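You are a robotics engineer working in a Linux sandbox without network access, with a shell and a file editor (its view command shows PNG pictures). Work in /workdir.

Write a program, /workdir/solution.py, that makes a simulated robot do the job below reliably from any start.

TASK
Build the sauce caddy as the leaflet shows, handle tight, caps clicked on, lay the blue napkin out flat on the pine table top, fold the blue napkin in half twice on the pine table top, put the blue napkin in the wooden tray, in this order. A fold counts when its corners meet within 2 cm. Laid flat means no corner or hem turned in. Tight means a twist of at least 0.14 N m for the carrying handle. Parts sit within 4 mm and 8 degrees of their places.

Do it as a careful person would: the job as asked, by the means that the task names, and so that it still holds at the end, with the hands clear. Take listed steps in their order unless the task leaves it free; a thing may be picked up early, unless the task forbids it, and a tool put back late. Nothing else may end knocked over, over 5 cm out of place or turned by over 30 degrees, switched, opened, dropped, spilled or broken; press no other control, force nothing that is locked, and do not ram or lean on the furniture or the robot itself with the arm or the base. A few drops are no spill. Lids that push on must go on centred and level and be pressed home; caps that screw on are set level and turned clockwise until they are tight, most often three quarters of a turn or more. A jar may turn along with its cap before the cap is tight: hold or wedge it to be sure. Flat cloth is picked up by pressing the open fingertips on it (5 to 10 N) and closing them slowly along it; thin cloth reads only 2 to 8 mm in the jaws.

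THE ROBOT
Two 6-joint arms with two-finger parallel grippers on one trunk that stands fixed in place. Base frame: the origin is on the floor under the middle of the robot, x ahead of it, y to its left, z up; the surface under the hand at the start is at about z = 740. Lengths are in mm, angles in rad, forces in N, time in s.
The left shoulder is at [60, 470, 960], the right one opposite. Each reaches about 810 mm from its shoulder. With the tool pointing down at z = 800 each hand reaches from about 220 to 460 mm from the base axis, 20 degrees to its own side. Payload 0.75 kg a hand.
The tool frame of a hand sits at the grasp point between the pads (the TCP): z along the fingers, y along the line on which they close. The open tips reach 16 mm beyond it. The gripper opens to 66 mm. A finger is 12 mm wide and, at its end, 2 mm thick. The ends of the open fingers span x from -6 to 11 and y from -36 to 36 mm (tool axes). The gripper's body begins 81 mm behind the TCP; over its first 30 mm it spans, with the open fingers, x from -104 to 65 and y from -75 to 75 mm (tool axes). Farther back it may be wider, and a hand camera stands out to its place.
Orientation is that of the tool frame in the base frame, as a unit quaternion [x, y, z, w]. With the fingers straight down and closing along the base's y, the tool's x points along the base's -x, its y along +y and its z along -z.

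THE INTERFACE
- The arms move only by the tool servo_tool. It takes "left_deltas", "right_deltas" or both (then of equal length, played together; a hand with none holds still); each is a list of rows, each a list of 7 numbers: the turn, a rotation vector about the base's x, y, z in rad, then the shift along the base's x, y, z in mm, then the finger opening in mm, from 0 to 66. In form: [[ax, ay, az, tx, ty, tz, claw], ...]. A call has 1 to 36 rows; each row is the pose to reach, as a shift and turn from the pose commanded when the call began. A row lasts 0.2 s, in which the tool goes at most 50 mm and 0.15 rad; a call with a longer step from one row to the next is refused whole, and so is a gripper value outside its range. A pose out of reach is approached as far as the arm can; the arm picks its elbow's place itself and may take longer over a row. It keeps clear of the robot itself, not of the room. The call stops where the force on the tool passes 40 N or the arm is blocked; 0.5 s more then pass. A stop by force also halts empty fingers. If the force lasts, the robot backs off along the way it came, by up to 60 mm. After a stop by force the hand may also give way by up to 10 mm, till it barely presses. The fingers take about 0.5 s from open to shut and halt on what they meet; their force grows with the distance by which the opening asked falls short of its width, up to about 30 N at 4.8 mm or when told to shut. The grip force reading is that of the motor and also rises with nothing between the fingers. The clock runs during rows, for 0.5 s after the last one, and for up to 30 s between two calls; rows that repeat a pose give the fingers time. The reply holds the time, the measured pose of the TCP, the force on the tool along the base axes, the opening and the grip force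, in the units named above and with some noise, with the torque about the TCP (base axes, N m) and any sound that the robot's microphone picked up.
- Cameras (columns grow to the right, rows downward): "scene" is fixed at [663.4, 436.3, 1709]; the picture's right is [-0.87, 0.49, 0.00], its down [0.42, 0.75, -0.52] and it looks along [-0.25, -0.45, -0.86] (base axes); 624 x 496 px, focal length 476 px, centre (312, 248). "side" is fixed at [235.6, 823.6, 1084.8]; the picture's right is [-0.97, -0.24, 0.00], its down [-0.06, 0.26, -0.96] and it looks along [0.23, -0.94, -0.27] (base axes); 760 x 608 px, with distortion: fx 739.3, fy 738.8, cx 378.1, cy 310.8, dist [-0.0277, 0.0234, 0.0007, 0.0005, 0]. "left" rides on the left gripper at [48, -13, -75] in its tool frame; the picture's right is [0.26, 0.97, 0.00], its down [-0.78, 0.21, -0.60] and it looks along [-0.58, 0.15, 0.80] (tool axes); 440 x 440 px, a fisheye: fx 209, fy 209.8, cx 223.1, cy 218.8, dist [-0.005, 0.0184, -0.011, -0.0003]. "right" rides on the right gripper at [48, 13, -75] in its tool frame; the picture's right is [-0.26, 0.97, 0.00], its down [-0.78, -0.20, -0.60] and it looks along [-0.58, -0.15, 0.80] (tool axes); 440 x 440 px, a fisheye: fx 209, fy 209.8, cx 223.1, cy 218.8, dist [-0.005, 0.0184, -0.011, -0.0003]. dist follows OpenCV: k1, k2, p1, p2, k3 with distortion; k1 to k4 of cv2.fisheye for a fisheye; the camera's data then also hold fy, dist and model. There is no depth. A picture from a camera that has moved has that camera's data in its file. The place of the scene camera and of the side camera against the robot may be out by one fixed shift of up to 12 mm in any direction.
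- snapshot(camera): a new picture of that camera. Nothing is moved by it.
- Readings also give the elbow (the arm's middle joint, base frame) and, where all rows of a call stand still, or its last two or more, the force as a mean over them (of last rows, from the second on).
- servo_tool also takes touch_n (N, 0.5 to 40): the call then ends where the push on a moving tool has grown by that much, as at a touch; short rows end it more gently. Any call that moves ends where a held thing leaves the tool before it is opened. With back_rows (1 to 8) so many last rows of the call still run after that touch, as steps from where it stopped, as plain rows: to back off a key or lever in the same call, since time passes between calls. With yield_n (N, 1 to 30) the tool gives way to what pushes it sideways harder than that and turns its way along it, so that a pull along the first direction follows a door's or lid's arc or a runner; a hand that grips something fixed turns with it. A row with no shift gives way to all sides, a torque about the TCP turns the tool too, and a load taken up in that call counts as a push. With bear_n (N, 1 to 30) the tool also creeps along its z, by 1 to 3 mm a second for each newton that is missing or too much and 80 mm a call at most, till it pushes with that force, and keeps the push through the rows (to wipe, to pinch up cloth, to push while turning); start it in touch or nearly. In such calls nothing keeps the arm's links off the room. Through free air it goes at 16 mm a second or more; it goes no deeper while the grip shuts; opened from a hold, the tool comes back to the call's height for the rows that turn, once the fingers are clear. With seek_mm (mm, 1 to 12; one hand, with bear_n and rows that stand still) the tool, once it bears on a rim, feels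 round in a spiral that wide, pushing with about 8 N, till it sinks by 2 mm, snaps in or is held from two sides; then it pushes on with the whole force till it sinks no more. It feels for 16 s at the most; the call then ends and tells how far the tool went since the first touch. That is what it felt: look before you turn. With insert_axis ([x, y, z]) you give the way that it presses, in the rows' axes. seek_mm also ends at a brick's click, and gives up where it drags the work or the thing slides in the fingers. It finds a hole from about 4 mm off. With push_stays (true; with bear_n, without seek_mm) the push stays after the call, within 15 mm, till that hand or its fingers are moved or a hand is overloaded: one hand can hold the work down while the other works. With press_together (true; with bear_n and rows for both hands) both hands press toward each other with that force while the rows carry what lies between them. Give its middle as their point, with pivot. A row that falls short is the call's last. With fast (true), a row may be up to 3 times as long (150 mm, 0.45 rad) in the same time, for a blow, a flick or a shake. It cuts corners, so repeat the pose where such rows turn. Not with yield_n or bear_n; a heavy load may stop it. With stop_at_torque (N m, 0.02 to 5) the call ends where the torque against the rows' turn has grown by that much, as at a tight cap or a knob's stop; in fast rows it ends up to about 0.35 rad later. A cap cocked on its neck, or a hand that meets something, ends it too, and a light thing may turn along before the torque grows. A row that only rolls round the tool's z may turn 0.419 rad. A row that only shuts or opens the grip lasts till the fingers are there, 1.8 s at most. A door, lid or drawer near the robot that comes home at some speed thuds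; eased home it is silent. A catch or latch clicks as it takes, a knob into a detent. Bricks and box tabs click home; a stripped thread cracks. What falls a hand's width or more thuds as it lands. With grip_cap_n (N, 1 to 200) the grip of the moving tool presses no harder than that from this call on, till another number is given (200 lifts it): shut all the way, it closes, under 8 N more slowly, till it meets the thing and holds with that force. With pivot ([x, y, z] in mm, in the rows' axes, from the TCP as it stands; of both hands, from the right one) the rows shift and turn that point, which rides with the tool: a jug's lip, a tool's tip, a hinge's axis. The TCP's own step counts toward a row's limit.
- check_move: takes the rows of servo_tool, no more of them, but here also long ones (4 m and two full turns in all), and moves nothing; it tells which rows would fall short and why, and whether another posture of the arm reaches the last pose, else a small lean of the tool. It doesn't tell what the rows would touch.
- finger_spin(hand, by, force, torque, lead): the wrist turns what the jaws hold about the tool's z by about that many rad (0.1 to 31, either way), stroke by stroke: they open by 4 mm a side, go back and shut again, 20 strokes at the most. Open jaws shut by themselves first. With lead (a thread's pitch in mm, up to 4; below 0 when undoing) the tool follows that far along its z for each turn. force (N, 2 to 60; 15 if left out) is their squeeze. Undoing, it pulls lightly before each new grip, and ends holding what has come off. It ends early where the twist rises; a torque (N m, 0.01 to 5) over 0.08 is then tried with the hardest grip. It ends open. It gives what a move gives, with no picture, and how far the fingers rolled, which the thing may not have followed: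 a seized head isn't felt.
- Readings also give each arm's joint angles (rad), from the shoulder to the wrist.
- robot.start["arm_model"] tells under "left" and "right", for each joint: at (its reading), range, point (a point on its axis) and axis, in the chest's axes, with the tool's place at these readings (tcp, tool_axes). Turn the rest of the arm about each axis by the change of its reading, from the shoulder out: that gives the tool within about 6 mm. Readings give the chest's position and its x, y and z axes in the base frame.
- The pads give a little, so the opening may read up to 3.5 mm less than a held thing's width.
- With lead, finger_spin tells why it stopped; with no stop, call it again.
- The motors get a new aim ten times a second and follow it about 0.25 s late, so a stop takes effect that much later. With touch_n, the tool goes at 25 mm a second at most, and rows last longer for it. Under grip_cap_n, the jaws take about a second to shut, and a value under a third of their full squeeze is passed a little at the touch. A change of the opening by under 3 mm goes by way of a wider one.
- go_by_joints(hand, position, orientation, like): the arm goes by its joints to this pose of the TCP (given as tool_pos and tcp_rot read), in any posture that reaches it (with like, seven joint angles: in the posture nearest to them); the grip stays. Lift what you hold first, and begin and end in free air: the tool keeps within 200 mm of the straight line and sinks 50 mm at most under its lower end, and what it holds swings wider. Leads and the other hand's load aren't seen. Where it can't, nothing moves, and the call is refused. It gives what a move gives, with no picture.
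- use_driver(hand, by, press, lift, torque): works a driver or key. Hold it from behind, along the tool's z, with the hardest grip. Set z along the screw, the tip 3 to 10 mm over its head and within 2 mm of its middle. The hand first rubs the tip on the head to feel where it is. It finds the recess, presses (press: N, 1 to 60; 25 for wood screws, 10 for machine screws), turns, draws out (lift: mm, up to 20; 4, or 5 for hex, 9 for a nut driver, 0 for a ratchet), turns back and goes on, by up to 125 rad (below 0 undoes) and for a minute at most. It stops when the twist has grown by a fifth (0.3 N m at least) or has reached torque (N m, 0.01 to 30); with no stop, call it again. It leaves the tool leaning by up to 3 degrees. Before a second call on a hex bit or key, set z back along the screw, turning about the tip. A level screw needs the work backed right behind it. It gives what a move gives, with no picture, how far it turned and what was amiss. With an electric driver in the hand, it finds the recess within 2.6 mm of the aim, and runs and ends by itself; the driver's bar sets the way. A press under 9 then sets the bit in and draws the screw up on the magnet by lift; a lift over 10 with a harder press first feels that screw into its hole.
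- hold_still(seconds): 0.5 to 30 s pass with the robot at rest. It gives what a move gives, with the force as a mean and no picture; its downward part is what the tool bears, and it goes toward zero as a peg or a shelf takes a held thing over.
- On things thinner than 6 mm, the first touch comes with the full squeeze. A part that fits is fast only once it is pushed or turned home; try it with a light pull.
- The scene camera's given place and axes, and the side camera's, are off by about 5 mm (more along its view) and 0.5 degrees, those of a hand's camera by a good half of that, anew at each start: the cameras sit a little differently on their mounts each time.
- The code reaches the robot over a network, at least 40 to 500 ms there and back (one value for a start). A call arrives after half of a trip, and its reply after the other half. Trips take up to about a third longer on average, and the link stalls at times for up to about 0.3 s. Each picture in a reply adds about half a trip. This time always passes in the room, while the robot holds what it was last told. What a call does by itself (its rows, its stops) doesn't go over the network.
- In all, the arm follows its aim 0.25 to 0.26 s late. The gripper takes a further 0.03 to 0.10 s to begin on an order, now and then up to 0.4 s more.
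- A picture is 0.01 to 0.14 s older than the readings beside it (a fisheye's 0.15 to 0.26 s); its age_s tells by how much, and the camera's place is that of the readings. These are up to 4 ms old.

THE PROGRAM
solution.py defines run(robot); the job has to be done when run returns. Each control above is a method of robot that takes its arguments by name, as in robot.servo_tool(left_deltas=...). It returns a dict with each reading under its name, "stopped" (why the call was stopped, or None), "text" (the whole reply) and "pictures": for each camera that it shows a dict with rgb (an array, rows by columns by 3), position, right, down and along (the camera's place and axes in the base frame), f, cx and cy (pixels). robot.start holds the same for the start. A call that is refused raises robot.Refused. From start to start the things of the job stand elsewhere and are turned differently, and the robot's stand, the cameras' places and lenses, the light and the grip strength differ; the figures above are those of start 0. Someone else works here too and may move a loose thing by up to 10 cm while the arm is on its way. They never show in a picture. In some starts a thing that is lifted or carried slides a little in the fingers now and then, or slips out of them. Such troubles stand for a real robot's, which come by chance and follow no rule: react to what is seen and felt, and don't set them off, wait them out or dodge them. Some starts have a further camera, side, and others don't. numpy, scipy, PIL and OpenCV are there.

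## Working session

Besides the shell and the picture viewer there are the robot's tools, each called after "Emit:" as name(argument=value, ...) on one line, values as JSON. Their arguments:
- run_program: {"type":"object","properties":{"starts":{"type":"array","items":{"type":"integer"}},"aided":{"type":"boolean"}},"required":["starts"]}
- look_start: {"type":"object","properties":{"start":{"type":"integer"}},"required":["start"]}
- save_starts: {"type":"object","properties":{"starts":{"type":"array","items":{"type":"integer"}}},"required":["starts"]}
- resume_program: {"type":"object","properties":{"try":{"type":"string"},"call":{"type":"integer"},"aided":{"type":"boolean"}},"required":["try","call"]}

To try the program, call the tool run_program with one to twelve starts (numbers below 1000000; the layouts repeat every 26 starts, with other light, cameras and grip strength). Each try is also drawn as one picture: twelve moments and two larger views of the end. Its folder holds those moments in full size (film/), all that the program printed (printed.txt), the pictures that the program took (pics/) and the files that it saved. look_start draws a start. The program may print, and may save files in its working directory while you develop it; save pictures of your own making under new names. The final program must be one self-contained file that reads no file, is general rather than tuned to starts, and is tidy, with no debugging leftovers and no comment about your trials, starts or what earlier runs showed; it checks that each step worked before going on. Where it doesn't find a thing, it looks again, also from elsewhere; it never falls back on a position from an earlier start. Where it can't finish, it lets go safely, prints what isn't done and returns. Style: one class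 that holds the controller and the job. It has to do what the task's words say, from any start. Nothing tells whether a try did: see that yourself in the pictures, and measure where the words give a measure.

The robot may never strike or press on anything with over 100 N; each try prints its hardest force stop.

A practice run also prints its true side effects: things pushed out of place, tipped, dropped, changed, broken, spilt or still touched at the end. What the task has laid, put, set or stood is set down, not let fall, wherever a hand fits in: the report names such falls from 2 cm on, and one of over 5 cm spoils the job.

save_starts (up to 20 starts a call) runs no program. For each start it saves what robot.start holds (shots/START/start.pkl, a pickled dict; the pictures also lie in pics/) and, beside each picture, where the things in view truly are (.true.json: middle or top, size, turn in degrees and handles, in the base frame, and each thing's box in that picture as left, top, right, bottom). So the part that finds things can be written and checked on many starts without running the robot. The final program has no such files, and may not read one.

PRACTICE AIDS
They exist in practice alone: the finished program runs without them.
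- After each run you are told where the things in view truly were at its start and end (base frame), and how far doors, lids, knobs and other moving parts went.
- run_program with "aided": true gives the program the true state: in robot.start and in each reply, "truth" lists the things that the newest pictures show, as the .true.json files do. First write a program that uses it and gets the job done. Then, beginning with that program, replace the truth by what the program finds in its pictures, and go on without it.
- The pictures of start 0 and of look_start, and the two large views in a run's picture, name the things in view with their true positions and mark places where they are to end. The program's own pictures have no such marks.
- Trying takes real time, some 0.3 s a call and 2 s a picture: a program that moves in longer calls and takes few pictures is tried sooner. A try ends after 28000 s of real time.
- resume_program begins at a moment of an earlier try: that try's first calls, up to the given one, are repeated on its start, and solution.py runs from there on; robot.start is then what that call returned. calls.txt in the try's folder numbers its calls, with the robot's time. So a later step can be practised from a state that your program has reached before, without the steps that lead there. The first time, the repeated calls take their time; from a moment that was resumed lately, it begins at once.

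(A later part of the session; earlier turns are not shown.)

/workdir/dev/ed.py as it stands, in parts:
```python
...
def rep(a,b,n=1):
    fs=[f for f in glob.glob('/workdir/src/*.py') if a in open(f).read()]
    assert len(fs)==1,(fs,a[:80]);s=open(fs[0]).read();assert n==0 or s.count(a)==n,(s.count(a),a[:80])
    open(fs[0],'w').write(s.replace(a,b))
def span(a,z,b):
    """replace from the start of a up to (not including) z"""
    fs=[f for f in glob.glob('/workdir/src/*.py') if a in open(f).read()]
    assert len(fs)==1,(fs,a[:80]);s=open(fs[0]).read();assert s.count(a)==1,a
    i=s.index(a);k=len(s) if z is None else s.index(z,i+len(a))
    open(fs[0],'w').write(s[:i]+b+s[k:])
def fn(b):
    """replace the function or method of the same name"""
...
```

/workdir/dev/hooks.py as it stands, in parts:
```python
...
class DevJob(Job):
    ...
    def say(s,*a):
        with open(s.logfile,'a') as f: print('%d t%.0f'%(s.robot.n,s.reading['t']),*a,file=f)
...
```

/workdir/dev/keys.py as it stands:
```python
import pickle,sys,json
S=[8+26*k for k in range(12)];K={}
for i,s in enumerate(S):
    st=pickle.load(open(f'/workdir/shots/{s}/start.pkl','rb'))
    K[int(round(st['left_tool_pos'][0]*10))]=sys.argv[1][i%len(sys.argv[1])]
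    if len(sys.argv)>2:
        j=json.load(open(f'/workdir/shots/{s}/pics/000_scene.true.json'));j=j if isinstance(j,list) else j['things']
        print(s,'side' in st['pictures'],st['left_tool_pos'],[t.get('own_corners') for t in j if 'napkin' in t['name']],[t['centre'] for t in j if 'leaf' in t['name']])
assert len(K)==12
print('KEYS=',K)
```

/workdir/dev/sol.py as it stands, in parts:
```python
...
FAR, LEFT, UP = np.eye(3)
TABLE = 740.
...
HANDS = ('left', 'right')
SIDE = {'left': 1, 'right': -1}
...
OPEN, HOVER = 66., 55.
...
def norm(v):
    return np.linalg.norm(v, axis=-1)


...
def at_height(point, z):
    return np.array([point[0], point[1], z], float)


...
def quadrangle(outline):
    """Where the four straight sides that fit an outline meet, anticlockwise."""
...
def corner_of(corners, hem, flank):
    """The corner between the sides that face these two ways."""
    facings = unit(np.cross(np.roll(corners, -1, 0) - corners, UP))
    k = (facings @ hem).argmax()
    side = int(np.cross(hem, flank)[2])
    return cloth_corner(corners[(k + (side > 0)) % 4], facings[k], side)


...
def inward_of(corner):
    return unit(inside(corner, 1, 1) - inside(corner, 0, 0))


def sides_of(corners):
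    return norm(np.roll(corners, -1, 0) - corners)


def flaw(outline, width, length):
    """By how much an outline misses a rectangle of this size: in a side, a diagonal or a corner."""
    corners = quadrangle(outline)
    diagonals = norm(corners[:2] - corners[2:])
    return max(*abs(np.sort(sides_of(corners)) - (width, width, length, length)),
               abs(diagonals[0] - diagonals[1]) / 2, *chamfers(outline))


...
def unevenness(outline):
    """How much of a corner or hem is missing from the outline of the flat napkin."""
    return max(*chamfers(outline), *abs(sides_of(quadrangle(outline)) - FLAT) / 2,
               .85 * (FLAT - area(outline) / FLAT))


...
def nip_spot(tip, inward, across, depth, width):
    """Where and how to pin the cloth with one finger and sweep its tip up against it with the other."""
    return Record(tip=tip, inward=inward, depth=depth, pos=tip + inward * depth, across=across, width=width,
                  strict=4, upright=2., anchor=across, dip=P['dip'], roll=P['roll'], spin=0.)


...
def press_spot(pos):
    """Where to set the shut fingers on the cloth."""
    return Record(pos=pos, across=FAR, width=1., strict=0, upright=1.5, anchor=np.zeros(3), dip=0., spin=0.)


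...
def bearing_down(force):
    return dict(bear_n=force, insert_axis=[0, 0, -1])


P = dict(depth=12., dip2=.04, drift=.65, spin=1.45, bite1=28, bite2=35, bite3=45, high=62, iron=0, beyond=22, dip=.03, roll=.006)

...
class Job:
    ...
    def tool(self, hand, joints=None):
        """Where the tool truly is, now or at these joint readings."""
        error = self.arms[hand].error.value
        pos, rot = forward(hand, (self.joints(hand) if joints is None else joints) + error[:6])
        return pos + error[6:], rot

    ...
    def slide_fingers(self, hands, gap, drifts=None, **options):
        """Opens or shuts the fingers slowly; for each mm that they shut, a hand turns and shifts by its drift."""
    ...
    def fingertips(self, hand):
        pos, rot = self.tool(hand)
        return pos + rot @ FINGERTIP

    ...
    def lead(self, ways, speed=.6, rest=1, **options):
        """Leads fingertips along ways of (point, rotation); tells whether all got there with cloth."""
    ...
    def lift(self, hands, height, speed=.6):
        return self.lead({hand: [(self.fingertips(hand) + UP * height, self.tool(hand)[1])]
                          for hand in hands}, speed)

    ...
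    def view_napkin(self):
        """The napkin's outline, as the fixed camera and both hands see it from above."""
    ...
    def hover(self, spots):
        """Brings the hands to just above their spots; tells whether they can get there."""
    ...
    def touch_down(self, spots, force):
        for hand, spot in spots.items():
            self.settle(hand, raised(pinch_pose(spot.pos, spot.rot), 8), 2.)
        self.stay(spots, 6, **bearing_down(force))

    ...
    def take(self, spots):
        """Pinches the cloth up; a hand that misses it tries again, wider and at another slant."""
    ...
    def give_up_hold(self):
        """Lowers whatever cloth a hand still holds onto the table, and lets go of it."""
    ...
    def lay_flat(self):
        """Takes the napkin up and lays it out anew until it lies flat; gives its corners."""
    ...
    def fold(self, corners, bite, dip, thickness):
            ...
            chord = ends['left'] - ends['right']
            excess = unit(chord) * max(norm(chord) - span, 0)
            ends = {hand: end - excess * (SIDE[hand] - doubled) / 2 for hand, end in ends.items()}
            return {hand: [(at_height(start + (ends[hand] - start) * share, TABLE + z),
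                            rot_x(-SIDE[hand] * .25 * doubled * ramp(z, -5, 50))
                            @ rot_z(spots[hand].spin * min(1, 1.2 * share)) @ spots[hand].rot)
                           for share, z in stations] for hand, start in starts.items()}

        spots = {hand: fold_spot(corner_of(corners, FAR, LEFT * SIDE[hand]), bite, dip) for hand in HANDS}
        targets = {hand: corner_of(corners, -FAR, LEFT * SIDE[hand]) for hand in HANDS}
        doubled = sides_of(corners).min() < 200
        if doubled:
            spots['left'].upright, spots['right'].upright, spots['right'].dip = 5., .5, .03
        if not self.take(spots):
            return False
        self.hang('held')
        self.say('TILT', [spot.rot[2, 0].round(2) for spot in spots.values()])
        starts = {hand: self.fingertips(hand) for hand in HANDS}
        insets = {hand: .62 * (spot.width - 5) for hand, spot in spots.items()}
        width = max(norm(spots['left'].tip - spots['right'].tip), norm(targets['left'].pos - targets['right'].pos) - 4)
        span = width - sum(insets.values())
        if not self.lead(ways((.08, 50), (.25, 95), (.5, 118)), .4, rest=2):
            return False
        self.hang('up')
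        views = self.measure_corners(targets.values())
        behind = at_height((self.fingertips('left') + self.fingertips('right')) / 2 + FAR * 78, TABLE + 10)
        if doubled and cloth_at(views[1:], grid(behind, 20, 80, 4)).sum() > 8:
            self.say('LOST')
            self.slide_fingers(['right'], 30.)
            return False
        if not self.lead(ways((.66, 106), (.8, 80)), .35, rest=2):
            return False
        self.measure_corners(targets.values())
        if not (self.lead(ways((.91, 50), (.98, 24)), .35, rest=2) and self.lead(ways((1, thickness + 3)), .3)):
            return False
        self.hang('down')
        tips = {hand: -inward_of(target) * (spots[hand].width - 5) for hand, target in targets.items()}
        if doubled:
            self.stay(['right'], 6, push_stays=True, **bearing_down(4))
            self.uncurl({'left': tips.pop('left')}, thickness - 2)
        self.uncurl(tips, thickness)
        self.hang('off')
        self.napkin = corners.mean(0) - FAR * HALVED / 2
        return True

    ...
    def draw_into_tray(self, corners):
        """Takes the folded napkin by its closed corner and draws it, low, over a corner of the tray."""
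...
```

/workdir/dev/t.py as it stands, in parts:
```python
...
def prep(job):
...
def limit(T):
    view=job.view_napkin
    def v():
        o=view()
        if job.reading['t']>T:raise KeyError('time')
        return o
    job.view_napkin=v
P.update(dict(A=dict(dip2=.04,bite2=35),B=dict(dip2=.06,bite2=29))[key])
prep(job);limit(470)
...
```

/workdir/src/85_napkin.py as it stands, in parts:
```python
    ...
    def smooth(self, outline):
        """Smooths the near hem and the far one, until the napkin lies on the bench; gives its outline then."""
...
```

```bash
cd /workdir; cat src/50_motion.py; sed -n 1,75p src/10_geometry.py; cat dev/f1.py; cat dev/f2.py; cat dev/fs.py
```

```text
class Job:
    """Controls the robot and does the job. A step that can't be done raises RuntimeError."""

    def __init__(self, robot):
        self.robot = robot
        self.reading = dict(robot.start)
        self.snaps = self.steps_done = 0
        self.things = {}
        self.heap = np.zeros((0, 3))
        self.bench = self.napkin = None
        self.crease = np.inf
        self.cameras = {}
        self.arms = {}
        for name, picture in robot.start['pictures'].items():
            camera = self.cameras[name] = Record(pine=None, mount=self.camera_pose(picture))
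            if name in HANDS:
                camera.mount = compose(invert(self.read_pose(name)), camera.mount)
                camera.error = unknown([.006] * 3 + [3, 3, 6])
                self.arms[name] = Record(
                    error=unknown([.025, .02, .02, .06, .04, .05, 5, 5, 5]), gap=OPEN, load=None,
                    play=np.radians([.08, .5, .4, .15, .25, .1]), slack=np.zeros(6))
            else:
                camera.error = unknown([.009] * 3 + [8, 8, 12])

    # ------------------------------------------------------------ moving

    def call(self, control, **arguments):
        reply = getattr(self.robot, control)(**arguments)
        self.reading.update(reply)
        self.snaps += any(line.startswith('heard') and 'snap' in line for line in reply['text'].split('\n'))
        self.follow_up()
        return reply

    def read_pose(self, hand):
        return (np.array(self.reading[hand + '_tool_pos'], float),
                Rotation.from_quat(self.reading[hand + '_tcp_rot']).as_matrix())

    def gap(self, hand):
        return self.reading[hand + '_finger_gap']

    def joints(self, hand):
        return inverse(hand, *self.read_pose(hand), self.reading[hand + '_joint angles'][4])

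    def joints_for(self, hand, pose, roll=0.):
        error = self.arms[hand].error.value
        return inverse(hand, pose[0] - error[6:], pose[1], roll) - error[:6]

    def tool(self, hand, joints=None):
        """Where the tool truly is, now or at these joint readings."""
        error = self.arms[hand].error.value
        pos, rot = forward(hand, (self.joints(hand) if joints is None else joints) + error[:6])
        return pos + error[6:], rot

    def send(self, steps, **options):
        """Plays (shift, turn) steps, counted from the present command, in calls of legal size."""
        still = (np.zeros(3), np.eye(3))
        rows = {hand: [still] for hand in steps}
        for row in zip(*steps.values()):
            count = 1 + int(max(max(norm(pos - done[-1][0]) / 49.5,
                                    norm(turn_vector(rot @ done[-1][1].T)) / .148)
                                for (pos, rot), done in zip(row, rows.values())))
            for step, done in zip(row, rows.values()):
                done += between(done[-1], step, count)
        for first in range(0, max(map(len, rows.values())) - 1, 36):
            reply = self.call('servo_tool', **options, **{
                hand + '_deltas': [np.r_[turn_vector(rot @ done[first][1].T), pos - done[first][0],
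                                         self.arms[hand].gap].tolist()
                                   for pos, rot in done[first + 1:first + 37]]
                for hand, done in rows.items()})
            if reply['stopped'] or 'out of reach' in reply['text']:
                return {**reply, 'stopped': reply['stopped'] or 'out of reach'}
        return reply

    def stay(self, hands, rows, **options):
        return self.send({hand: [(np.zeros(3), np.eye(3))] * rows for hand in hands}, **options)

    def grip(self, hand, gap, **options):
        self.arms[hand].gap = gap
        return self.stay([hand], 4, **options)

    def slide_fingers(self, hands, gap, drifts=None, **options):
        """Opens or shuts the fingers slowly; for each mm that they shut, a hand turns and shifts by its drift."""
        for _ in range(4):
            count = int(max(abs(gap - self.gap(hand)) for hand in hands) / 4) + 2
            rows = {}
            for hand in hands:
                gaps = np.clip([*np.linspace(self.gap(hand), gap, count), gap, gap], 0, OPEN)
                moves = np.outer(gaps[0] - gaps[1:], drifts[hand] if drifts else np.zeros(6))
                rows[hand + '_deltas'] = np.c_[moves, gaps[:-1]].tolist()
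                self.arms[hand].gap = gap
            reply = self.call('servo_tool', **rows, **options)
            if not reply['stopped'] and all(abs(self.gap(hand) - gap) < 10 for hand in hands):
                break

    def follow(self, tracks, speed=1., rest=0, **options):
        """Moves along tracks of joint angles, leading each joint by the lag that weight and friction cause."""
        poses = [[forward(hand, q) for q in track] for hand, track in tracks.items()]
        lengths = np.max([[max(norm(b[0] - a[0]) / 36, norm(turn_vector(b[1] @ a[1].T)) / .11)
                           for a, b in zip(way, way[1:])] for way in poses], 0)
        marks = np.r_[0, np.cumsum(lengths + 1e-6)]
        time = np.linspace(0, 1, int(marks[-1] / speed) + 3)[1:]
        eased = marks[-1] * (time - .1 * np.sin(2 * np.pi * time) - .025 * np.sin(4 * np.pi * time))
        steps, before = {}, {}
        for hand, track in tracks.items():
            arm = self.arms[hand]
            before[hand], last, steps[hand] = arm.slack, track[0], []
            start = forward(hand, last - sag(last) + arm.slack * arm.play)
            for q in np.transpose([np.interp(eased, marks, joint) for joint in np.transpose(track)]):
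                arm.slack = np.clip(arm.slack + (q - last) / .0015, -1, 1)
                pos, rot = forward(hand, q - sag(q) + arm.slack * arm.play)
                steps[hand].append((pos - start[0], rot @ start[1].T))
                last = q
            steps[hand] += steps[hand][-1:] * rest
        reply = self.send(steps, **options)
        if not (reply['stopped'] or options) and marks[-1] < 5:
            for hand, track in tracks.items():
                arm = self.arms[hand]
                reversal = (arm.slack - before[hand]) * (abs(track[-1] - track[0]) > .02)
                short = np.clip(track[-1] - self.joints(hand), -.012, .012)
                arm.play = np.clip(arm.play + .07 * reversal * short, 0, .022)
        return reply

    def line(self, hand, poses, start=None):
        """The track that leads straight from pose to pose."""
        track = [self.joints(hand) if start is None else start]
        for a, b in zip([self.tool(hand, track[0]), *poses], poses):
            for pose in between(a, b, 12):
                track.append(self.joints_for(hand, pose, track[-1][3]))
        return track

    def swing(self, hand, pose):
        """The track on which all joints turn evenly to a pose."""
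        return list(np.linspace(self.joints(hand), self.joints_for(hand, pose), 25))

    def move(self, hand, *poses, **options):
        return self.follow({hand: self.line(hand, poses)}, **options)

    def settle(self, hand, pose, tolerance=1.5, tries=4):
        """Moves to a pose, and on until the soft arm has really got there."""
        for _ in range(tries):
            pos, rot = self.tool(hand)
            if (norm((pose[0] - pos) * (1, 1, .4)) < tolerance
                    and norm(turn_vector(pose[1] @ rot.T)) < .015 * tolerance):
                return True
            if self.move(hand, pose, speed=.5, rest=1)['stopped']:
                break
        return False

    def empty_hands(self):
        return [hand for hand in HANDS if self.arms[hand].gap > 0]

    def rest_pose(self, hand):
        return np.array([290., 600. * SIDE[hand], 1060.]), pointing(.3 * SIDE[hand])

"""Builds the sauce caddy, then spreads the napkin, folds it twice and lays it in the tray.

Lengths are in mm and angles in rad. A pose is a position and a rotation matrix in the base
frame. The arms and cameras are calibrated against the things on the table at the start, and
every thing is looked at again just before and after it is handled.
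"""
from itertools import permutations, product
from types import SimpleNamespace as Record

import cv2
import numpy as np
from scipy.interpolate import CubicHermiteSpline
from scipy.ndimage import gaussian_filter1d, minimum_filter1d
from scipy.spatial import KDTree
from scipy.spatial.transform import Rotation

FAR, LEFT, UP = np.eye(3)
TABLE = 740.
GAMMA = 1.9

STEPS = ('build the sauce caddy', 'lay the napkin flat', 'fold it in half', 'fold it in half again',
         'put it in the tray')

# The robot.
HANDS = ('left', 'right')
SIDE = {'left': 1, 'right': -1}
OTHER = {'left': 'right', 'right': 'left'}
SHOULDER = {hand: np.array([60., 470. * SIDE[hand], 960.]) for hand in HANDS}
UPPER_ARM, CRANK, FOREARM, HAND_LENGTH = 305.94, 0.1974, 300., 199.7
JOINT_LOW = np.array([-2.9, -1.7, 0.52, -2.9, -1.7, -2.9])
JOINT_HIGH = np.array([2.9, 1.205, 2.9, 2.9, 2.08, 2.9])
STAND = np.array([162., 860.])  # The x and z of the upper front edge of the robot's body, with its margin.
WRIST_STIFFNESS = 16.  # N m for each rad.
OPEN, HOVER = 66., 55.
FINGERTIP = np.array([3.7, 0., 16.])
TILTS = np.array([0, .15, .3, .45, .6, .7, .8, .9, 1., 1.2, 1.45, -.15, -.3, -.5])
# The inner and outer edge of the shut finger on the tool's +y side: (outward along y, tip, root).
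FINGER_EDGES = [(-1, (-2.7, .15, 12), (-19.7, 5, -35)), (1, (9.35, 2.85, 12), (14.7, 14.65, -15))]
# The left hand's first views: its place, the spot it points at, its heading. The right mirrors it.
SURVEY = [(330, 540, 1090, 430, 440, -.3), (500, 600, 1040, 520, 420, -1.4),
          (540, 340, 1020, 530, 290, -2.2), (390, 380, 980, 400, 240, -.4),
          (320, 230, 1110, 450, 170, -.2), (400, 50, 1050, 500, -20, -.5),
          (410, 100, 990, 450, 190, 1.), (470, 310, 1010, 620, 300, 0.)]

# The things. Round ones are given by their outline, as (radius, height) from the foot up.
PROFILE = {
    'bottle': [(20.5, 0), (22.5, 2), (22.5, 72), (12, 83), (12, 93.5), (10.5, 95)],
    'cap': [(15.6, 0), (15.8, 14), (5, 15), (2.3, 32)],
    'salt': [(20.5, 0), (22.5, 2), (22.5, 69), (17, 74.5), (8, 76)],
    'handle': [(12, 0), (12, 12), (6, 13), (6, 114), (10, 114), (15, 120), (15, 136), (10, 142)],
}
CYLINDERS = {'bottle': [(22.5, 0, 78), (12, 78, 95)], 'cap': [(16, 0, 14), (5, 14, 32)],
             'salt': [(22.5, 0, 76)], 'handle': [(12, 0, 12), (6, 12, 114), (15, 114, 142)]}
# Where each part is gripped: the height on it, that point's place in the tool frame, the width there.
GRASP = {'bottle': (90., (3, 0, 11), 24.), 'cap': (8., (3, 0, 11), 32.),
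         'salt': (62., (3, 0, 9), 45.), 'handle': (128., (0, 0, 4), 30.)}
# The tilts at which fallen parts come to rest, and where they are gripped then.
FALLS = {'bottle': [1.571], 'cap': [1.571, 2.2], 'salt': [1.571], 'handle': [1.546]}
FALLEN_GRASP = {'bottle': (58., (3, 0, 6), 45.), 'cap': (8., (3, 0, 9), 32.),
                'salt': (56., (3, 0, 6), 45.), 'handle': (75., (3, 0, 7), 12.)}
CAP_TILTS = (-.6, .85)  # The tool's tilts at which it can set a cap on the table.
BOX = {'caddy': (68., 68., 28.), 'tray': (110., 110., 22.), 'table': (350., 700., 0.)}
WELL_OFFSET, WELL_RADIUS, WELL_FLOOR = 36., 23.4, 8.
CAP_SEAT = 84.
NAPKIN, FLAT, HALVED = 300., 289., 145.
LEAFLET_HALF, LEAFLET_LEAN, LEAFLET_HEIGHT, LEAFLET_DEPTH = 210., 152., 265., 193.
SAUCES = ('green', 'yellow', 'red')
# The leaflet's plan, seen from above with the caddy's brass plate toward -y.
WELL_OF = {'red': (-1, 1), 'yellow': (1, 1), 'green': (-1, -1), 'white': (1, -1)}


# ---------------------------------------------------------------- geometry

def rot_x(angle):
    c, s = np.cos(angle), np.sin(angle)
"""fold 1 details, y mirrored so that + is inward; relative to the still corner"""
import sys,glob,re,numpy as np
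f=lambda a:' '.join('(%s)'%','.join('%d'%x for x in p) for p in np.round(np.atleast_2d(a)))
for r in sys.argv[1:]:
 for d in sorted(glob.glob(f'/workdir/runs/{int(r):03d}_start*'),key=lambda d:int(d.split('start')[1])):
    step='';o=['','']
    for l in open(d+'/log.txt'):
        if m:=re.search(r'STEP (\w+)',l):
            step=m[1];ix=np.argsort(C[:,0]);near=sorted(ix[:2],key=lambda i:-C[i,1]);far=sorted(ix[2:],key=lambda i:-C[i,1]);V=C;o=['','']
        elif m:=re.search(r'^(\d+) .*(?:HANG|NAP) (\w+) (\[\[.*?\]\])',l):
            C=np.array(eval(m[3]),float);t=re.search(r'tips \[(.*?)\] \[(.*?)\].* g (.*)',l)
            if step=='fold_across' and t:
                for k,s in enumerate((-1,1)):
                    T=np.array(t[k+1].split(),float);O=C[near[k]]*(1,1,0)+(0,0,740);M=(1,s,1)
                    if m[2]=='held':o[k]+=' bite'+f(((V[far[k]]-T)*(1,-s,1))[:2])
                    if m[2] in('down','wiped'):o[k]+=' T'+f((T-O)*M)
                    if m[2] in('down','open','off','smoothed'):o[k]+=' '+m[2]+f((C[far[k]]-O)*M)
            if step=='fold_across' and m[2]=='view' and 'off' in o[0]:
                for k in(0,1):print(d[15:17],d[23:],'LR'[k],o[k],'z1',C[near[k],2]-740)
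                o=['','']
"""fold 2 details: corners as [still low, still top, moved (was top), moved (was low)]"""
import sys,glob,re,numpy as np
f=lambda a:' '.join('(%s)'%','.join('%d'%x for x in p) for p in np.round(np.atleast_2d(a)))
for r in sys.argv[1:]:
 for d in sorted(glob.glob(f'/workdir/runs/{int(r):03d}_start*'),key=lambda d:int(d.split('start')[1])):
    step='';order=None
    for l in open(d+'/log.txt'):
        if m:=re.search(r'STEP (\w+)',l):
            step=m[1]
            if step=='fold_across':low=set(np.argsort(C[:,0])[:2])
            if step=='fold_along':print('==',d[14:],l.split()[-1])
        elif m:=re.search(r'^(\d+) .*(?:HANG|NAP) (\w+) (\[\[.*?\]\])',l):
            C=np.array(eval(m[3]),float);t=re.search(r'tips \[(.*?)\] \[(.*?)\].* g (.*)',l)
            if step=='fold_along' and m[2]!='swivelled':
                if order is None:
                    ix=np.argsort(C[:,0]);order=sorted(ix[:2],key=lambda i:i not in low)+sorted(ix[2:],key=lambda i:i in low);O=C[order[0]]*(1,1,0)+(0,0,740)
                if m[2] in('view','held','up','down','open','off') and (m[2]!='view' or norm>100):print('  ',m[2].ljust(5),f(C[order]-O),t and '| '+f(np.array([t[1].split(),t[2].split()],float)-O)+' g'+t[3] or '')
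            norm=np.ptp(C[:,0])
        elif step=='fold_along' and (m:=re.search(r"(LANDED|SHUT) {'left': (\[.*?\])|(AIM left.*?)dip",l)):print('      ',m[3] or m[1]+m[2],end='\n' if m[1]=='SHUT' else '')
"""fold stats"""
import sys,glob,re,numpy as np
n=lambda v:np.linalg.norm(v,axis=-1)
f=lambda a:str(np.round(a).astype(int).tolist()).replace(', ',',')
for d in sorted(glob.glob(f'/workdir/runs/{int(sys.argv[1]):03d}_start*'),key=lambda d:int(d.split('start')[1])):
    ev=[]
    for l in open(d+'/log.txt'):
        if m:=re.search(r'^(\d+) .*(?:HANG|NAP) (\w+) (\[\[.*?\]\])',l):
            t=re.search(r'tips \[(.*?)\] \[(.*?)\]',l);ev.append((m[2],np.array(eval(m[3]),float),t and np.array([t[1].split(),t[2].split()],float),l))
        elif m:=re.search(r'STEP (.*)',l):ev.append(('STEP',m[1],None,l))
        elif m:=re.search(r'FLAW (\S+)',l):ev.append(('FLAW',round(float(m[1])),None,l))
    if not any(e[0]=='STEP' for e in ev):continue
    print('==',d.split('start')[1]);o='';step=''
    for i,(k,C,T,l) in enumerate(ev):
        if k=='FLAW':
            if step:o+=f' fl{C}'
            continue
        if k=='STEP':
            if not step:o=f'  flat z{f(V[:,2]-741)} s{f(n(V-np.roll(V,1,0)))}'
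            print(o);o='  '+C+' @'+l.split()[0];step=C
            if step.startswith('fold_across'):
                ix=np.argsort(V[:,0]);near=sorted(ix[:2],key=lambda i:-V[i,1]);far=sorted(ix[2:],key=lambda i:-V[i,1])
            continue
        if step.startswith('fold_across'):
            if k in('down','open','wiped','off'):o+=f' {k} '+f(C[far]-C[near])
        elif step:
            o+=f' {k} {f(n(C[near]-C[far]))}'
            if k in('off','laid','down','held'):o+=f'/{n(C[:,None]-C).max():.0f}'
        V=C
    print(o)
```

```bash
cd /workdir/dev; cat build.py; cat ed.py; python3 f1.py 090; python3 fs.py 090
```

```text
"""build.py final | build.py dev 'python statements using job'"""
import sys,glob
src=''.join(open(f).read() for f in sorted(glob.glob('/workdir/src/*.py')))
open('/workdir/dev/sol.py','w').write(src)
if len(sys.argv)>1:
    if sys.argv[1]=='dev':
        body=sys.argv[2] if len(sys.argv)>2 else 'job.run()'
        if body.endswith('.py'): body=open(body).read()
        src+='\n\nBODY='+repr(body)+'\n'+open('/workdir/dev/wrap.py').read()
    open('/workdir/solution.py','w').write(src)
compile(src,'x','exec')
import glob
def rep(a,b,n=1):
    fs=[f for f in glob.glob('/workdir/src/*.py') if a in open(f).read()]
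    assert len(fs)==1,(fs,a[:80]);s=open(fs[0]).read();assert n==0 or s.count(a)==n,(s.count(a),a[:80])
    open(fs[0],'w').write(s.replace(a,b))
def span(a,z,b):
    """replace from the start of a up to (not including) z"""
    fs=[f for f in glob.glob('/workdir/src/*.py') if a in open(f).read()]
    assert len(fs)==1,(fs,a[:80]);s=open(fs[0]).read();assert s.count(a)==1,a
    i=s.index(a);k=len(s) if z is None else s.index(z,i+len(a))
    open(fs[0],'w').write(s[:i]+b+s[k:])
def fn(b):
    """replace the function or method of the same name"""
    import re
    m=re.search(r'^( *)def (\w+)\(',b,re.M);ind,name=m.groups();a=f'\n{ind}def {name}('
    fs=[f for f in glob.glob('/workdir/src/*.py') if a in open(f).read()];assert len(fs)==1,(fs,name)
    s=open(fs[0]).read();i=s.index(a)+1
    e=re.search(r'\n\n+(?= {0,%d}\S)|\n*\Z'%len(ind),s[i:])
    open(fs[0],'w').write(s[:i]+b.strip('\n')+s[i+e.start():])
90 8 L  bite(13,22) T(21,9,10) down(22,4,24) open(8,-6,8) T(-14,-26,5) off(8,-6,7) z1 1.0
90 8 R  bite(15,21) T(13,11,9) down(17,3,24) open(2,3,12) T(-15,-22,8) off(-1,1,14) z1 13.0
90 34 L  bite(18,12) T(25,18,8) down(22,22,12) open(12,16,7) T(-12,-35,8) off(11,17,7) z1 1.0
90 34 R  bite(17,19) T(15,23,9) down(16,22,20) open(23,41,21) T(12,12,8) off(-3,4,5) z1 5.0
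90 60 L  bite(20,14) T(19,13,8) down(16,19,19) open(4,8,7) T(-16,-21,9) off(4,8,7) z1 1.0
90 60 R  bite(21,19) T(19,9,8) down(22,6,28) open(5,-3,21) T(-19,-23,7) off(-2,-8,10) z1 1.0
90 86 L  bite(16,18) T(22,21,8) down(17,24,7) open(21,23,12) T(-11,-16,9) off(14,16,19) z1 1.0
90 86 R  bite(13,18) T(29,19,7) down(25,22,15) open(28,21,30) T(-7,-12,9) off(9,3,19) z1 4.0
90 112 L  bite(11,18) T(16,16,8) down(18,12,5) open(-4,1,27) T(-12,-26,7) off(-19,-5,8) z1 4.0
90 112 R  bite(19,22) T(29,8,9) down(26,10,17) open(-1,9,20) T(-11,-14,9) off(-15,9,10) z1 7.0
90 138 L  bite(15,14) T(23,15,7) down(20,21,27) open(5,7,17) T(-12,-16,10) off(2,5,11) z1 3.0
90 138 R  bite(20,18) T(18,15,8) down(18,14,29) open(3,0,23) T(-15,-19,9) off(-6,-6,2) z1 1.0
90 164 L  bite(18,17) T(30,14,8) down(26,19,7) open(19,20,12) T(-8,-17,8) off(13,17,15) z1 1.0
90 164 R  bite(16,19) T(16,18,8) down(17,15,11) open(19,15,21) T(-20,-17,9) off(13,-5,14) z1 1.0
90 190 L  bite(16,19) T(10,18,8) down(8,20,8) open(4,18,8) T(-17,-39,7) off(0,18,8) z1 3.0
90 190 R  bite(13,21) T(23,12,8) down(23,12,7) open(40,19,5) T(17,-1,8) off(7,18,18) z1 0.0
90 216 L  bite(16,15) T(23,10,10) down(26,18,5) open(21,14,16) T(-14,-22,10) off(10,6,19) z1 1.0
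90 216 R  bite(19,24) T(22,19,8) down(22,16,7) open(41,22,2) T(-11,-18,9) off(21,11,18) z1 6.0
90 242 L  bite(11,21) T(21,18,10) down(19,17,28) open(3,6,18) T(-14,-17,9) off(-1,-1,1) z1 1.0
90 242 R  bite(17,19) T(23,19,10) down(22,21,8) open(26,18,4) T(-22,-20,8) off(22,14,8) z1 1.0
90 268 L  bite(16,16) T(20,11,8) down(18,15,7) open(5,3,22) T(-15,-19,10) off(-1,0,13) z1 1.0
90 268 R  bite(17,24) T(14,14,8) down(11,12,8) open(10,8,9) T(-20,-20,7) off(6,5,13) z1 2.0
90 294 L  bite(11,27) T(24,5,11) down(26,0,25) open(10,4,27) T(-5,-28,11) off(-2,-2,13) z1 1.0
90 294 R  bite(12,23) T(19,13,7) down(19,10,12) open(12,7,21) T(-15,-19,10) off(3,-4,20) z1 9.0
== 8
  flat z[0,18,0,5] s[292,284,282,281]
  fold_across A @251 down [[22,-4,23],[17,3,6]] open [[8,6,7],[2,3,5]] wiped [[8,6,6],[-1,1,1]] off [[8,6,6],[-1,1,1]] fl9
  fold_along A @290 swivelled [10,2] view [11,2] held [11,3]/260 up [14,4] down [15,4]/30 open [14,2] wiped [15,3] open [12,3] wiped [12,3] off [12,3]/17 view [12,3] fl9
== 34
  flat z[0,3,0,0] s[281,290,290,279]
  fold_across B @167 down [[22,-22,11],[16,22,16]] open [[12,-16,6],[23,41,16]] wiped [[11,-18,6],[10,23,17]] off [[11,-17,6],[-3,4,0]] fl12
  fold_along B @203 swivelled [21,4] view [21,4] held [36,5]/279 up [158,4] down [101,3]/124 open [108,5] wiped [116,6] open [115,5] wiped [14,5] off [14,5]/14 view [14,5] fl9
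  tray @258 held [16,6]/16 rim [13,6] mid [13,4] down [14,4]/17 laid [14,3]/18
== 60
  flat z[3,0,0,6] s[289,294,282,291]
  fold_across A @162 down [[16,-19,18],[22,6,27]] open [[4,-8,6],[5,-3,20]] wiped [[4,-8,6],[-2,-10,5]] off [[4,-8,6],[-2,-8,9]] fl11
  fold_along A @197 swivelled [11,12] view [11,11] held [15,12]/258 up [16,13] down [15,15]/37 open [5,15] wiped [10,14] open [26,15] wiped [25,13] off [25,14]/55 view [25,14] fl21
  tray @252 held [23,13]/49 rim [18,13] mid [16,12] down [20,11]/47 laid [18,11]/47
== 86
  flat z[2,4,0,0] s[286,297,292,289]
  fold_across B @172 down [[17,-24,6],[25,22,12]] open [[21,-23,11],[28,21,25]] wiped [[14,-16,18],[6,-2,4]] off [[14,-16,18],[9,3,15]] fl10
  fold_along B @208 swivelled [32,17] view [28,17] held [24,17]/266 up [27,18] down [29,6]/40 open [18,11] wiped [17,11] open [23,11] wiped [23,11] off [23,11]/33 view [23,11] fl16
== 112
  flat z[7,8,0,0] s[287,281,291,286]
  fold_across A @214 down [[18,-12,-2],[26,10,5]] open [[-4,-1,21],[-1,9,12]] wiped [[-19,5,4],[-15,9,2]] off [[-19,5,4],[-15,9,3]] fl9
  fold_along A @254 swivelled [20,18] view [20,18] held [35,19]/271 up [163,18] down [134,19]/155 open [135,19] wiped [157,18] open [160,19] wiped [160,19] off [162,19]/162 view [162,19] fl14
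== 138
  flat z[2,0,1,10] s[284,288,287,288]
  fold_across B @217 down [[20,-21,23],[18,14,28]] open [[5,-7,14],[3,0,22]] wiped [[2,-5,7],[-6,-6,1]] off [[2,-5,8],[-6,-6,1]] fl9
  fold_along B @252 swivelled [11,8] view [10,9] held [8,8]/267 up [10,7] down [10,8]/38 open [47,7] wiped [21,8] open [20,8] wiped [8,8] off [8,8]/9 view [8,8] fl9
== 164
  flat z[0,0,0,0] s[291,288,282,294]
  fold_across A @166 down [[26,-19,6],[17,15,10]] open [[19,-20,11],[19,15,20]] wiped [[13,-17,14],[13,-5,13]] off [[13,-17,14],[13,-5,13]] fl9
  fold_along A @203 swivelled [23,17] view [24,17] held [11,18]/254 up [11,21] down [12,18]/33 open [31,20] wiped [15,17] open [13,17] wiped [14,17] off [14,17]/27 view [14,17] fl12
  tray @257 held [15,17]/28 rim [15,17] mid [17,22] down [18,16]/30 laid [19,16]/30
== 190
  flat z[0,0,1,0] s[296,289,286,281]
  fold_across B @164 down [[8,-20,3],[23,12,6]] open [[4,-18,5],[40,19,4]] wiped [[1,-19,5],[34,8,7]] off [[0,-18,5],[7,18,18]] fl13
  fold_along B @200 swivelled [19,25] view [18,25] held [13,25]/260 up [14,24] down [14,19]/28 open [15,16] wiped [17,15] open [10,14] wiped [15,13] off [15,13]/16 view [15,13] fl17
  tray @256 held [14,14]/16 rim [15,14] mid [11,17] down [11,13]/15 laid [9,14]/15
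== 216
  flat z[0,5,0,0] s[287,287,288,290]
  fold_across A @174 down [[26,-18,4],[22,16,2]] open [[21,-14,15],[41,22,-5]] wiped [[10,-6,18],[21,11,12]] off [[10,-6,18],[21,11,12]] fl13
  fold_along A @212 swivelled [21,19] view [22,20] held [14,19]/242 up [16,18] down [17,14]/48 open [15,15] wiped [17,15] open [18,15] wiped [19,16] off [18,17]/22 view [18,17] fl13
  tray @270 held [19,16]/23 rim [21,19] mid [24,17] down [24,16]/28 laid [24,17]/28
== 242
  flat z[0,0,0,12] s[292,288,292,290]
  fold_across B @175 down [[19,-17,27],[22,21,7]] open [[3,-6,17],[26,18,2]] wiped [[-1,1,0],[22,14,7]] off [[-1,1,0],[22,14,7]] fl9
  fold_along B @210 swivelled [3,24] view [3,25] held [4,25]/264 up [4,25] down [4,15]/35 open [23,13] wiped [22,10] open [18,13] wiped [17,11] off [17,11]/20 view [17,11] fl7
== 268
  flat z[0,0,7,0] s[282,286,289,281]
  fold_across A @232 down [[18,-15,6],[11,12,1]] open [[5,-3,22],[10,8,7]] wiped [[-2,1,10],[6,5,11]] off [[-1,0,12],[6,5,11]] fl8
  fold_along A @267 swivelled [12,13] view [11,13] held [25,13]/260 up [25,13] down [25,14]/46 open [23,12] wiped [28,8] open [28,8] wiped [27,9] off [27,9]/32 view [27,9] fl13
== 294
  flat z[10,0,4,0] s[270,262,280,279]
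  fold_across B @232 fl131
  fold_across B @280 down [[26,0,24],[19,10,4]] open [[10,-4,26],[12,7,15]] wiped [[-2,2,12],[-4,-8,6]] off [[-2,2,12],[3,-4,11]] fl17
  fold_along B @315 swivelled [36,10] view [26,10] held [22,10]/261 up [21,10] down [20,10]/41 open [32,12] wiped [34,9] open [36,9] wiped [36,9] off [36,9]/36 view [36,9] fl12
```

```bash
cd /workdir/dev; cp -r ../src src_bak18; cat > e.py <<'EOF'
from ed import *
fn('''
def stroke_spot(corner, depth):
    """Where to set the shut fingers behind a corner, and how far to open them."""
    spot = press_spot(at_height(corner.pos, TABLE) + inward_of(corner) * depth)
    spot.across, spot.stroke, spot.strict, spot.dip = inward_of(corner), min(depth + 10, OPEN), 4, -.0007 * depth
    return spot
''')
fn('''
def fold_spot(corner, bite, dip, spare=5.):
    """The nip that takes all layers of a corner, this far along its diagonal, to turn it over."""
    spot = nip_spot(corner.pos, inward_of(corner), inward_of(corner), (bite - spare) / 2, bite + spare)
    spot.dip, spot.roll, spot.spin = dip, .001, -corner.side * P['spin']
    return spot


def bite_of(spot):
    return (spot.pos - spot.tip) @ spot.inward + spot.width / 2
''')
fn('''
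    def stroke(self, spots):
        """Pins the cloth with one finger of each hand, and strokes a corner flat with the other."""
        if not self.hover(spots):
            return False
        self.touch_down(spots, 6)
        self.hang('pinned')
        closing = {hand: self.tool(hand)[1][:, 1] for hand in spots}
        drifts = {hand: np.r_[0, 0, 0, P['drift'] * y * np.sign(y @ spots[hand].across)]
                  for hand, y in closing.items()}
        self.slide_fingers(spots, max(spot.stroke for spot in spots.values()), drifts, **bearing_down(6))
        return True

    def smooth_hem(self, outline, hem):
        """Strokes the corners of a hem flat, though they be turned in, and pulls it toward the bench."""
        corners = {hand: corner_of(quadrangle(outline), hem, LEFT * SIDE[hand]) for hand in HANDS}
        if not self.stroke({hand: stroke_spot(corner, np.clip(2 * norm(outline - corner.pos).min() + 12, 34, 64))
                            for hand, corner in corners.items()}):
            return
        pull = (self.bench - self.napkin) @ hem
        if pull > 18:
            self.say('PULL', pull)
            self.lead({hand: [(self.fingertips(hand) + hem * (pull - 8), self.tool(hand)[1])] for hand in HANDS},
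                      .3, **bearing_down(4))
        self.lift(HANDS, 80)
''')
span("        spots = {hand: fold_spot(corner_of(corners, FAR, LEFT * SIDE[hand]), bite, dip) for hand in HANDS}","        if not self.take(spots):\n            return False\n        self.hang('held')\n        self.say('TILT'",
'''        spots = {hand: fold_spot(corner_of(corners, FAR, LEFT * SIDE[hand]), bite, .027) for hand in HANDS}
        targets = {hand: corner_of(corners, -FAR, LEFT * SIDE[hand]) for hand in HANDS}
        doubled = sides_of(corners).min() < 200
        if doubled:
            spots['left'] = fold_spot(corner_of(corners, FAR, LEFT), bite, dip, 11.)
            spots['left'].upright, spots['right'].upright = 5., .5
''')
rep(".62 * (spot.width - 5) for",".62 * bite_of(spot) for")
rep("        span = width - sum(insets.values())\n","        span = min(width - sum(insets.values()), self.span() + (5 if doubled else 20))\n")
rep("FAR * 78, TABLE + 10)","FAR * 67, TABLE + 10)")
span("        tips = {hand: -inward_of(target) * (spots[hand].width - 5)","        self.hang('off')",
'''        self.slide_fingers(HANDS, 30.)
        self.hang('open')
        if P['wipe']:
            self.lead({hand: [(at_height(self.fingertips(hand) - inward_of(target) * way, TABLE + z), self.tool(hand)[1])
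                              for way, z in ((14, thickness + 1), (30, thickness + 12))]
                       for hand, target in targets.items()}, .25)
        self.lift(HANDS, 70, .4)
        self.hang('wiped')
        for depth in P['strokes']:
            if self.stroke({hand: stroke_spot(target, depth) for hand, target in targets.items()}):
                self.lift(HANDS, 80)
            self.hang('smoothed')
''')
rep("P = dict(depth=12., dip2=.04,","P = dict(wipe=0, strokes=(52, 38), depth=12., dip2=.05,")
rep("bite2=35","bite2=29")
EOF
python3 e.py
cat > body <<'EOF'
P.update(dict(A=dict(wipe=0),B=dict(wipe=1))[key])
prep(job);limit(330)
try:c=job.lay_flat();del job.view_napkin
except KeyError:
    del job.view_napkin;o=job.view_napkin();c=quadrangle(o);job.say('TIMEOUT',unevenness(o))
    if unevenness(o)>30:raise
def do(step,c):
    job.say('STEP',step.__name__,key);r=step(c);job.give_up_hold();o=job.view_napkin();c=quadrangle(o)
    job.say('FLAW',flaw(o,146,290 if step==job.fold_across else 146),sides_of(c).round());return r,c
r,c=do(job.fold_across,c)
if not r:r,c=do(job.fold_across,c)
r,c=do(job.fold_along,c)
if r and job.reading['t']<460:job.say('STEP tray');r=job.draw_into_tray(c);job.give_up_hold()
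EOF
(python3 keys.py AB; cat x2.py body) > t.py; python3 build.py dev t.py; cat wrap.py | head -120; cat q2.py | head -60
```

```text
import pickle, traceback, time as _time
cv2.setNumThreads(1)
class Recorder:
    def __init__(s,rb):
        s.rb=rb;s.start=rb.start;s.Refused=rb.Refused;s.f=open('rec.pkl','wb');s.n=0;s.put('start',{},rb.start)
    def put(s,name,k,r):
        r=dict(r);r['pictures']={c:{**p,'rgb':cv2.imencode('.png',p['rgb'])[1]} for c,p in r.get('pictures',{}).items()}
        pickle.dump((name,k,r),s.f);s.f.flush()
    def __getattr__(s,name):
        def f(**k):
            r=getattr(s.rb,name)(**k);s.n+=1;s.put(name,k,r);return r
        return f
exec(open('/workdir/dev/hooks.py').read())
def run(robot):
    m=__import__('re').match(r'#resume (\S+) (\d+)',BODY)
    job=DevJob.restore(Recorder(robot),m[1],int(m[2])) if m else DevJob(Recorder(robot));t0=_time.time()
    try: exec(open('/workdir/dev/cx.py').read()+BODY,{**globals(),'job':job})
    except Exception:
        job.say(traceback.format_exc());print(traceback.format_exc().splitlines()[-1])
    job.keep();job.say('END real',round(_time.time()-t0),'cpu',round(_time.process_time()))
from q import *
import sol
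sol.cloth_at=lambda *a:np.zeros(1)
def F(n):
    j=fake('079_start8',n);j.measure_corners=lambda c:[0,0,0]
    ap=j.follow
    def f(tr,*a,**k):
        if len(tr)==2:print('      min apart',round(j.apart(tr)),end=' ')
        return ap(tr,*a,**k)
    j.follow=f;return j
j=F(220);j.swivel(box(275,420,-165,125))
for x,y in((270,142),(250,132),(285,150)):
    j=F(233);print(j.fold_along(box(x,x+290,y-145,y)))
for p in ((380,-355),(613,-305),(500,-500),(377,-480)):
    j=F(262);j.things['tray'].pos=np.array([*p,740.]);print(j.draw_into_tray(box(270,415,-3,142)))Traceback (most recent call last):
  File "/workdir/dev/e.py", line 20, in <module>
    fn('''
    ~~^^^^
        def stroke(self, spots):
        ^^^^^^^^^^^^^^^^^^^^^^^^
    ...<22 lines>...
            self.lift(HANDS, 80)
            ^^^^^^^^^^^^^^^^^^^^
    ''')
    ^^^^
  File "/workdir/dev/ed.py", line 16, in fn
    fs=[f for f in glob.glob('/workdir/src/*.py') if a in open(f).read()];assert len(fs)==1,(fs,name)
                                                                                 ^^^^^^^^^^
AssertionError: ([], 'stroke')
```

```bash
cd /workdir/dev; cp src_bak18/*.py ../src/; python3 - <<'EOF'
s=open('e.py').read()
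s=s.replace("fn('''\n    def stroke(self, spots):","span('    def smooth_hem(','\\n    def smooth(self','''    def stroke(self, spots):")
open('e.py','w').write(s)
EOF
python3 e.py && python3 build.py dev t.py && grep -n "def stroke" -A32 ../src/85_napkin.py | head -50; python3 q2.py 2>&1 | cut -c1-200 | tail -40
```

```text
299:    def stroke(self, spots):
300-        """Pins the cloth with one finger of each hand, and strokes a corner flat with the other."""
301-        if not self.hover(spots):
302-            return False
303-        self.touch_down(spots, 6)
304-        self.hang('pinned')
305-        closing = {hand: self.tool(hand)[1][:, 1] for hand in spots}
306-        drifts = {hand: np.r_[0, 0, 0, P['drift'] * y * np.sign(y @ spots[hand].across)]
307-                  for hand, y in closing.items()}
308-        self.slide_fingers(spots, max(spot.stroke for spot in spots.values()), drifts, **bearing_down(6))
309-        return True
310-
311-    def smooth_hem(self, outline, hem):
312-        """Strokes the corners of a hem flat, though they be turned in, and pulls it toward the bench."""
313-        corners = {hand: corner_of(quadrangle(outline), hem, LEFT * SIDE[hand]) for hand in HANDS}
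314-        if not self.stroke({hand: stroke_spot(corner, np.clip(2 * norm(outline - corner.pos).min() + 12, 34, 64))
315-                            for hand, corner in corners.items()}):
316-            return
317-        pull = (self.bench - self.napkin) @ hem
318-        if pull > 18:
319-            self.say('PULL', pull)
320-            self.lead({hand: [(self.fingertips(hand) + hem * (pull - 8), self.tool(hand)[1])] for hand in HANDS},
321-                      .3, **bearing_down(4))
322-        self.lift(HANDS, 80)
323-
324-    def smooth(self, outline):
325-        """Smooths the near hem and the far one, until the napkin lies on the bench; gives its outline then."""
326-        hem = FAR if self.napkin[0] < self.bench[0] - 15 else -FAR
327-        for count in range(4):
328-            self.smooth_hem(outline, hem)
329-            outline, hem = self.view_napkin(), -hem
330-            if area(outline) < .75 * NAPKIN ** 2 or count and abs(self.napkin[0] - self.bench[0]) < 25:
331-                break
      min apart 25 wiped [269. 112. 832.] [269.  15. 833.] [-0.12 -0.18 -0.98] [-0.4   0.56 -0.72] apart 26.0 clear [array([83.]), array([92.])]
smoothed [269. 112. 832.] [269.  15. 833.] [-0.12 -0.18 -0.98] [-0.4   0.56 -0.72] apart 26.0 clear [array([83.]), array([92.])]
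      min apart 24       min apart 24 pinned [278. 105. 741.] [281.  14. 741.] [-0.12 -0.09 -0.99] [-0.25  0.41 -0.88] apart 24.0 clear [array([30.]), array([23.])]
      min apart 56 smoothed [259. 125. 829.] [255.  -2. 821.] [-0.11 -0.1  -0.99] [-0.24  0.41 -0.88] apart 58.0 clear [array([74.]), array([66.])]
off [259. 125. 829.] [255.  -2. 821.] [-0.11 -0.1  -0.99] [-0.24  0.41 -0.88] apart 58.0 clear [array([74.]), array([66.])]
True
      min apart 48       min apart 49       min apart 29 held [555. 126. 766.] [558.  27. 779.] [ 0.06 -0.18 -0.98] [ 0.44  0.5  -0.75] apart 25.0 clear [array([55.]), array([55.])]
      min apart 25 up [423. 131. 848.] [427.  28. 852.] [-0.05 -0.36 -0.93] [-0.06  0.8  -0.6 ] apart 48.0 clear [array([110.]), array([115.])]
      min apart 48       min apart 42       min apart 28 down [303. 132. 752.] [303.  28. 752.] [-0.13 -0.16 -0.98] [-0.41  0.55 -0.72] apart 28.0 clear [array([35.]), array([28.])]
open [303. 132. 752.] [303.  28. 752.] [-0.13 -0.16 -0.98] [-0.41  0.55 -0.72] apart 28.0 clear [array([35.]), array([28.])]
      min apart 28 wiped [304. 131. 829.] [304.  28. 832.] [-0.12 -0.18 -0.98] [-0.41  0.56 -0.72] apart 30.0 clear [array([81.]), array([107.])]
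smoothed [304. 131. 829.] [304.  28. 832.] [-0.12 -0.18 -0.98] [-0.41  0.56 -0.72] apart 30.0 clear [array([81.]), array([107.])]
      min apart 24       min apart 24 pinned [311. 122. 741.] [316.  31. 741.] [-0.12 -0.09 -0.99] [-0.25  0.41 -0.88] apart 24.0 clear [array([30.]), array([23.])]
      min apart 56 smoothed [292. 143. 826.] [289.  15. 821.] [-0.11 -0.09 -0.99] [-0.25  0.4  -0.88] apart 58.0 clear [array([74.]), array([95.])]
off [292. 143. 826.] [289.  15. 821.] [-0.11 -0.09 -0.99] [-0.25  0.4  -0.88] apart 58.0 clear [array([74.]), array([95.])]
True
held [ 284.  597. 1038.] [383.  36. 766.] [ 0.01 -0.01 -1.  ] [ 0.07  0.18 -0.98] apart 485.0 clear [array([213.]), array([55.])]
rim [ 284.  597. 1038.] [ 469. -278.  791.] [ 0.01 -0.01 -1.  ] [-0.    0.04 -1.  ] apart 775.0 clear [array([213.]), array([31.])]
mid [ 284.  597. 1038.] [ 378. -356.  806.] [ 0.01 -0.01 -1.  ] [-0.01 -0.01 -1.  ] apart 796.0 clear [array([213.]), array([96.])]
down [ 284.  597. 1038.] [ 324. -406.  749.] [ 0.01 -0.01 -1.  ] [-0.03 -0.01 -1.  ] apart 813.0 clear [array([213.]), array([34.])]
laid [ 284.  597. 1038.] [ 320. -415.  857.] [ 0.01 -0.01 -1.  ] [ 0.   -0.01 -1.  ] apart 820.0 clear [array([213.]), array([102.])]
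True
held [ 284.  597. 1038.] [383.  36. 766.] [ 0.01 -0.01 -1.  ] [ 0.07  0.18 -0.98] apart 485.0 clear [array([213.]), array([55.])]
rim [ 284.  597. 1038.] [ 531. -227.  785.] [ 0.01 -0.01 -1.  ] [-0.01 -0.03 -1.  ] apart 739.0 clear [array([213.]), array([27.])]
mid [ 284.  597. 1038.] [ 612. -306.  814.] [ 0.01 -0.01 -1.  ] [ 0. -0. -1.] apart 820.0 clear [array([213.]), array([11.])]
down [ 284.  597. 1038.] [ 667. -357.  771.] [ 0.01 -0.01 -1.  ] [ 0.18  0.03 -0.98] apart 854.0 clear [array([213.]), array([13.])]
laid [ 284.  597. 1038.] [ 674. -367.  874.] [ 0.01 -0.01 -1.  ] [ 0.26  0.04 -0.97] apart 847.0 clear [array([213.]), array([80.])]
True
held [ 284.  597. 1038.] [383.  36. 766.] [ 0.01 -0.01 -1.  ] [ 0.07  0.18 -0.98] apart 485.0 clear [array([213.]), array([55.])]
rim [ 284.  597. 1038.] [ 417. -424.  779.] [ 0.01 -0.01 -1.  ] [-0.02 -0.04 -1.  ] apart 825.0 clear [array([213.]), array([22.])]
mid [ 284.  597. 1038.] [ 500. -501.  814.] [ 0.01 -0.01 -1.  ] [ 0. -0. -1.] apart 870.0 clear [array([213.]), array([77.])]
down [ 284.  597. 1038.] [ 552. -553.  760.] [ 0.01 -0.01 -1.  ] [ 0.01 -0.   -1.  ] apart 914.0 clear [array([213.]), array([39.])]
laid [ 284.  597. 1038.] [ 561. -563.  873.] [ 0.01 -0.01 -1.  ] [ 0.03 -0.   -1.  ] apart 902.0 clear [array([213.]), array([100.])]
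True
held [ 284.  597. 1038.] [383.  36. 766.] [ 0.01 -0.01 -1.  ] [ 0.07  0.18 -0.98] apart 485.0 clear [array([213.]), array([55.])]
rim [ 284.  597. 1038.] [ 465. -405.  789.] [ 0.01 -0.01 -1.  ] [-0.    0.03 -1.  ] apart 831.0 clear [array([213.]), array([29.])]
mid [ 284.  597. 1038.] [ 375. -481.  807.] [ 0.01 -0.01 -1.  ] [-0.01 -0.01 -1.  ] apart 845.0 clear [array([213.]), array([56.])]
down [ 284.  597. 1038.] [ 321. -530.  750.] [ 0.01 -0.01 -1.  ] [-0.03  0.   -1.  ] apart 874.0 clear [array([213.]), array([4.])]
laid [ 284.  597. 1038.] [ 316. -541.  857.] [ 0.01 -0.01 -1.  ] [-0.   -0.01 -1.  ] apart 842.0 clear [array([213.]), array([85.])]
True
```

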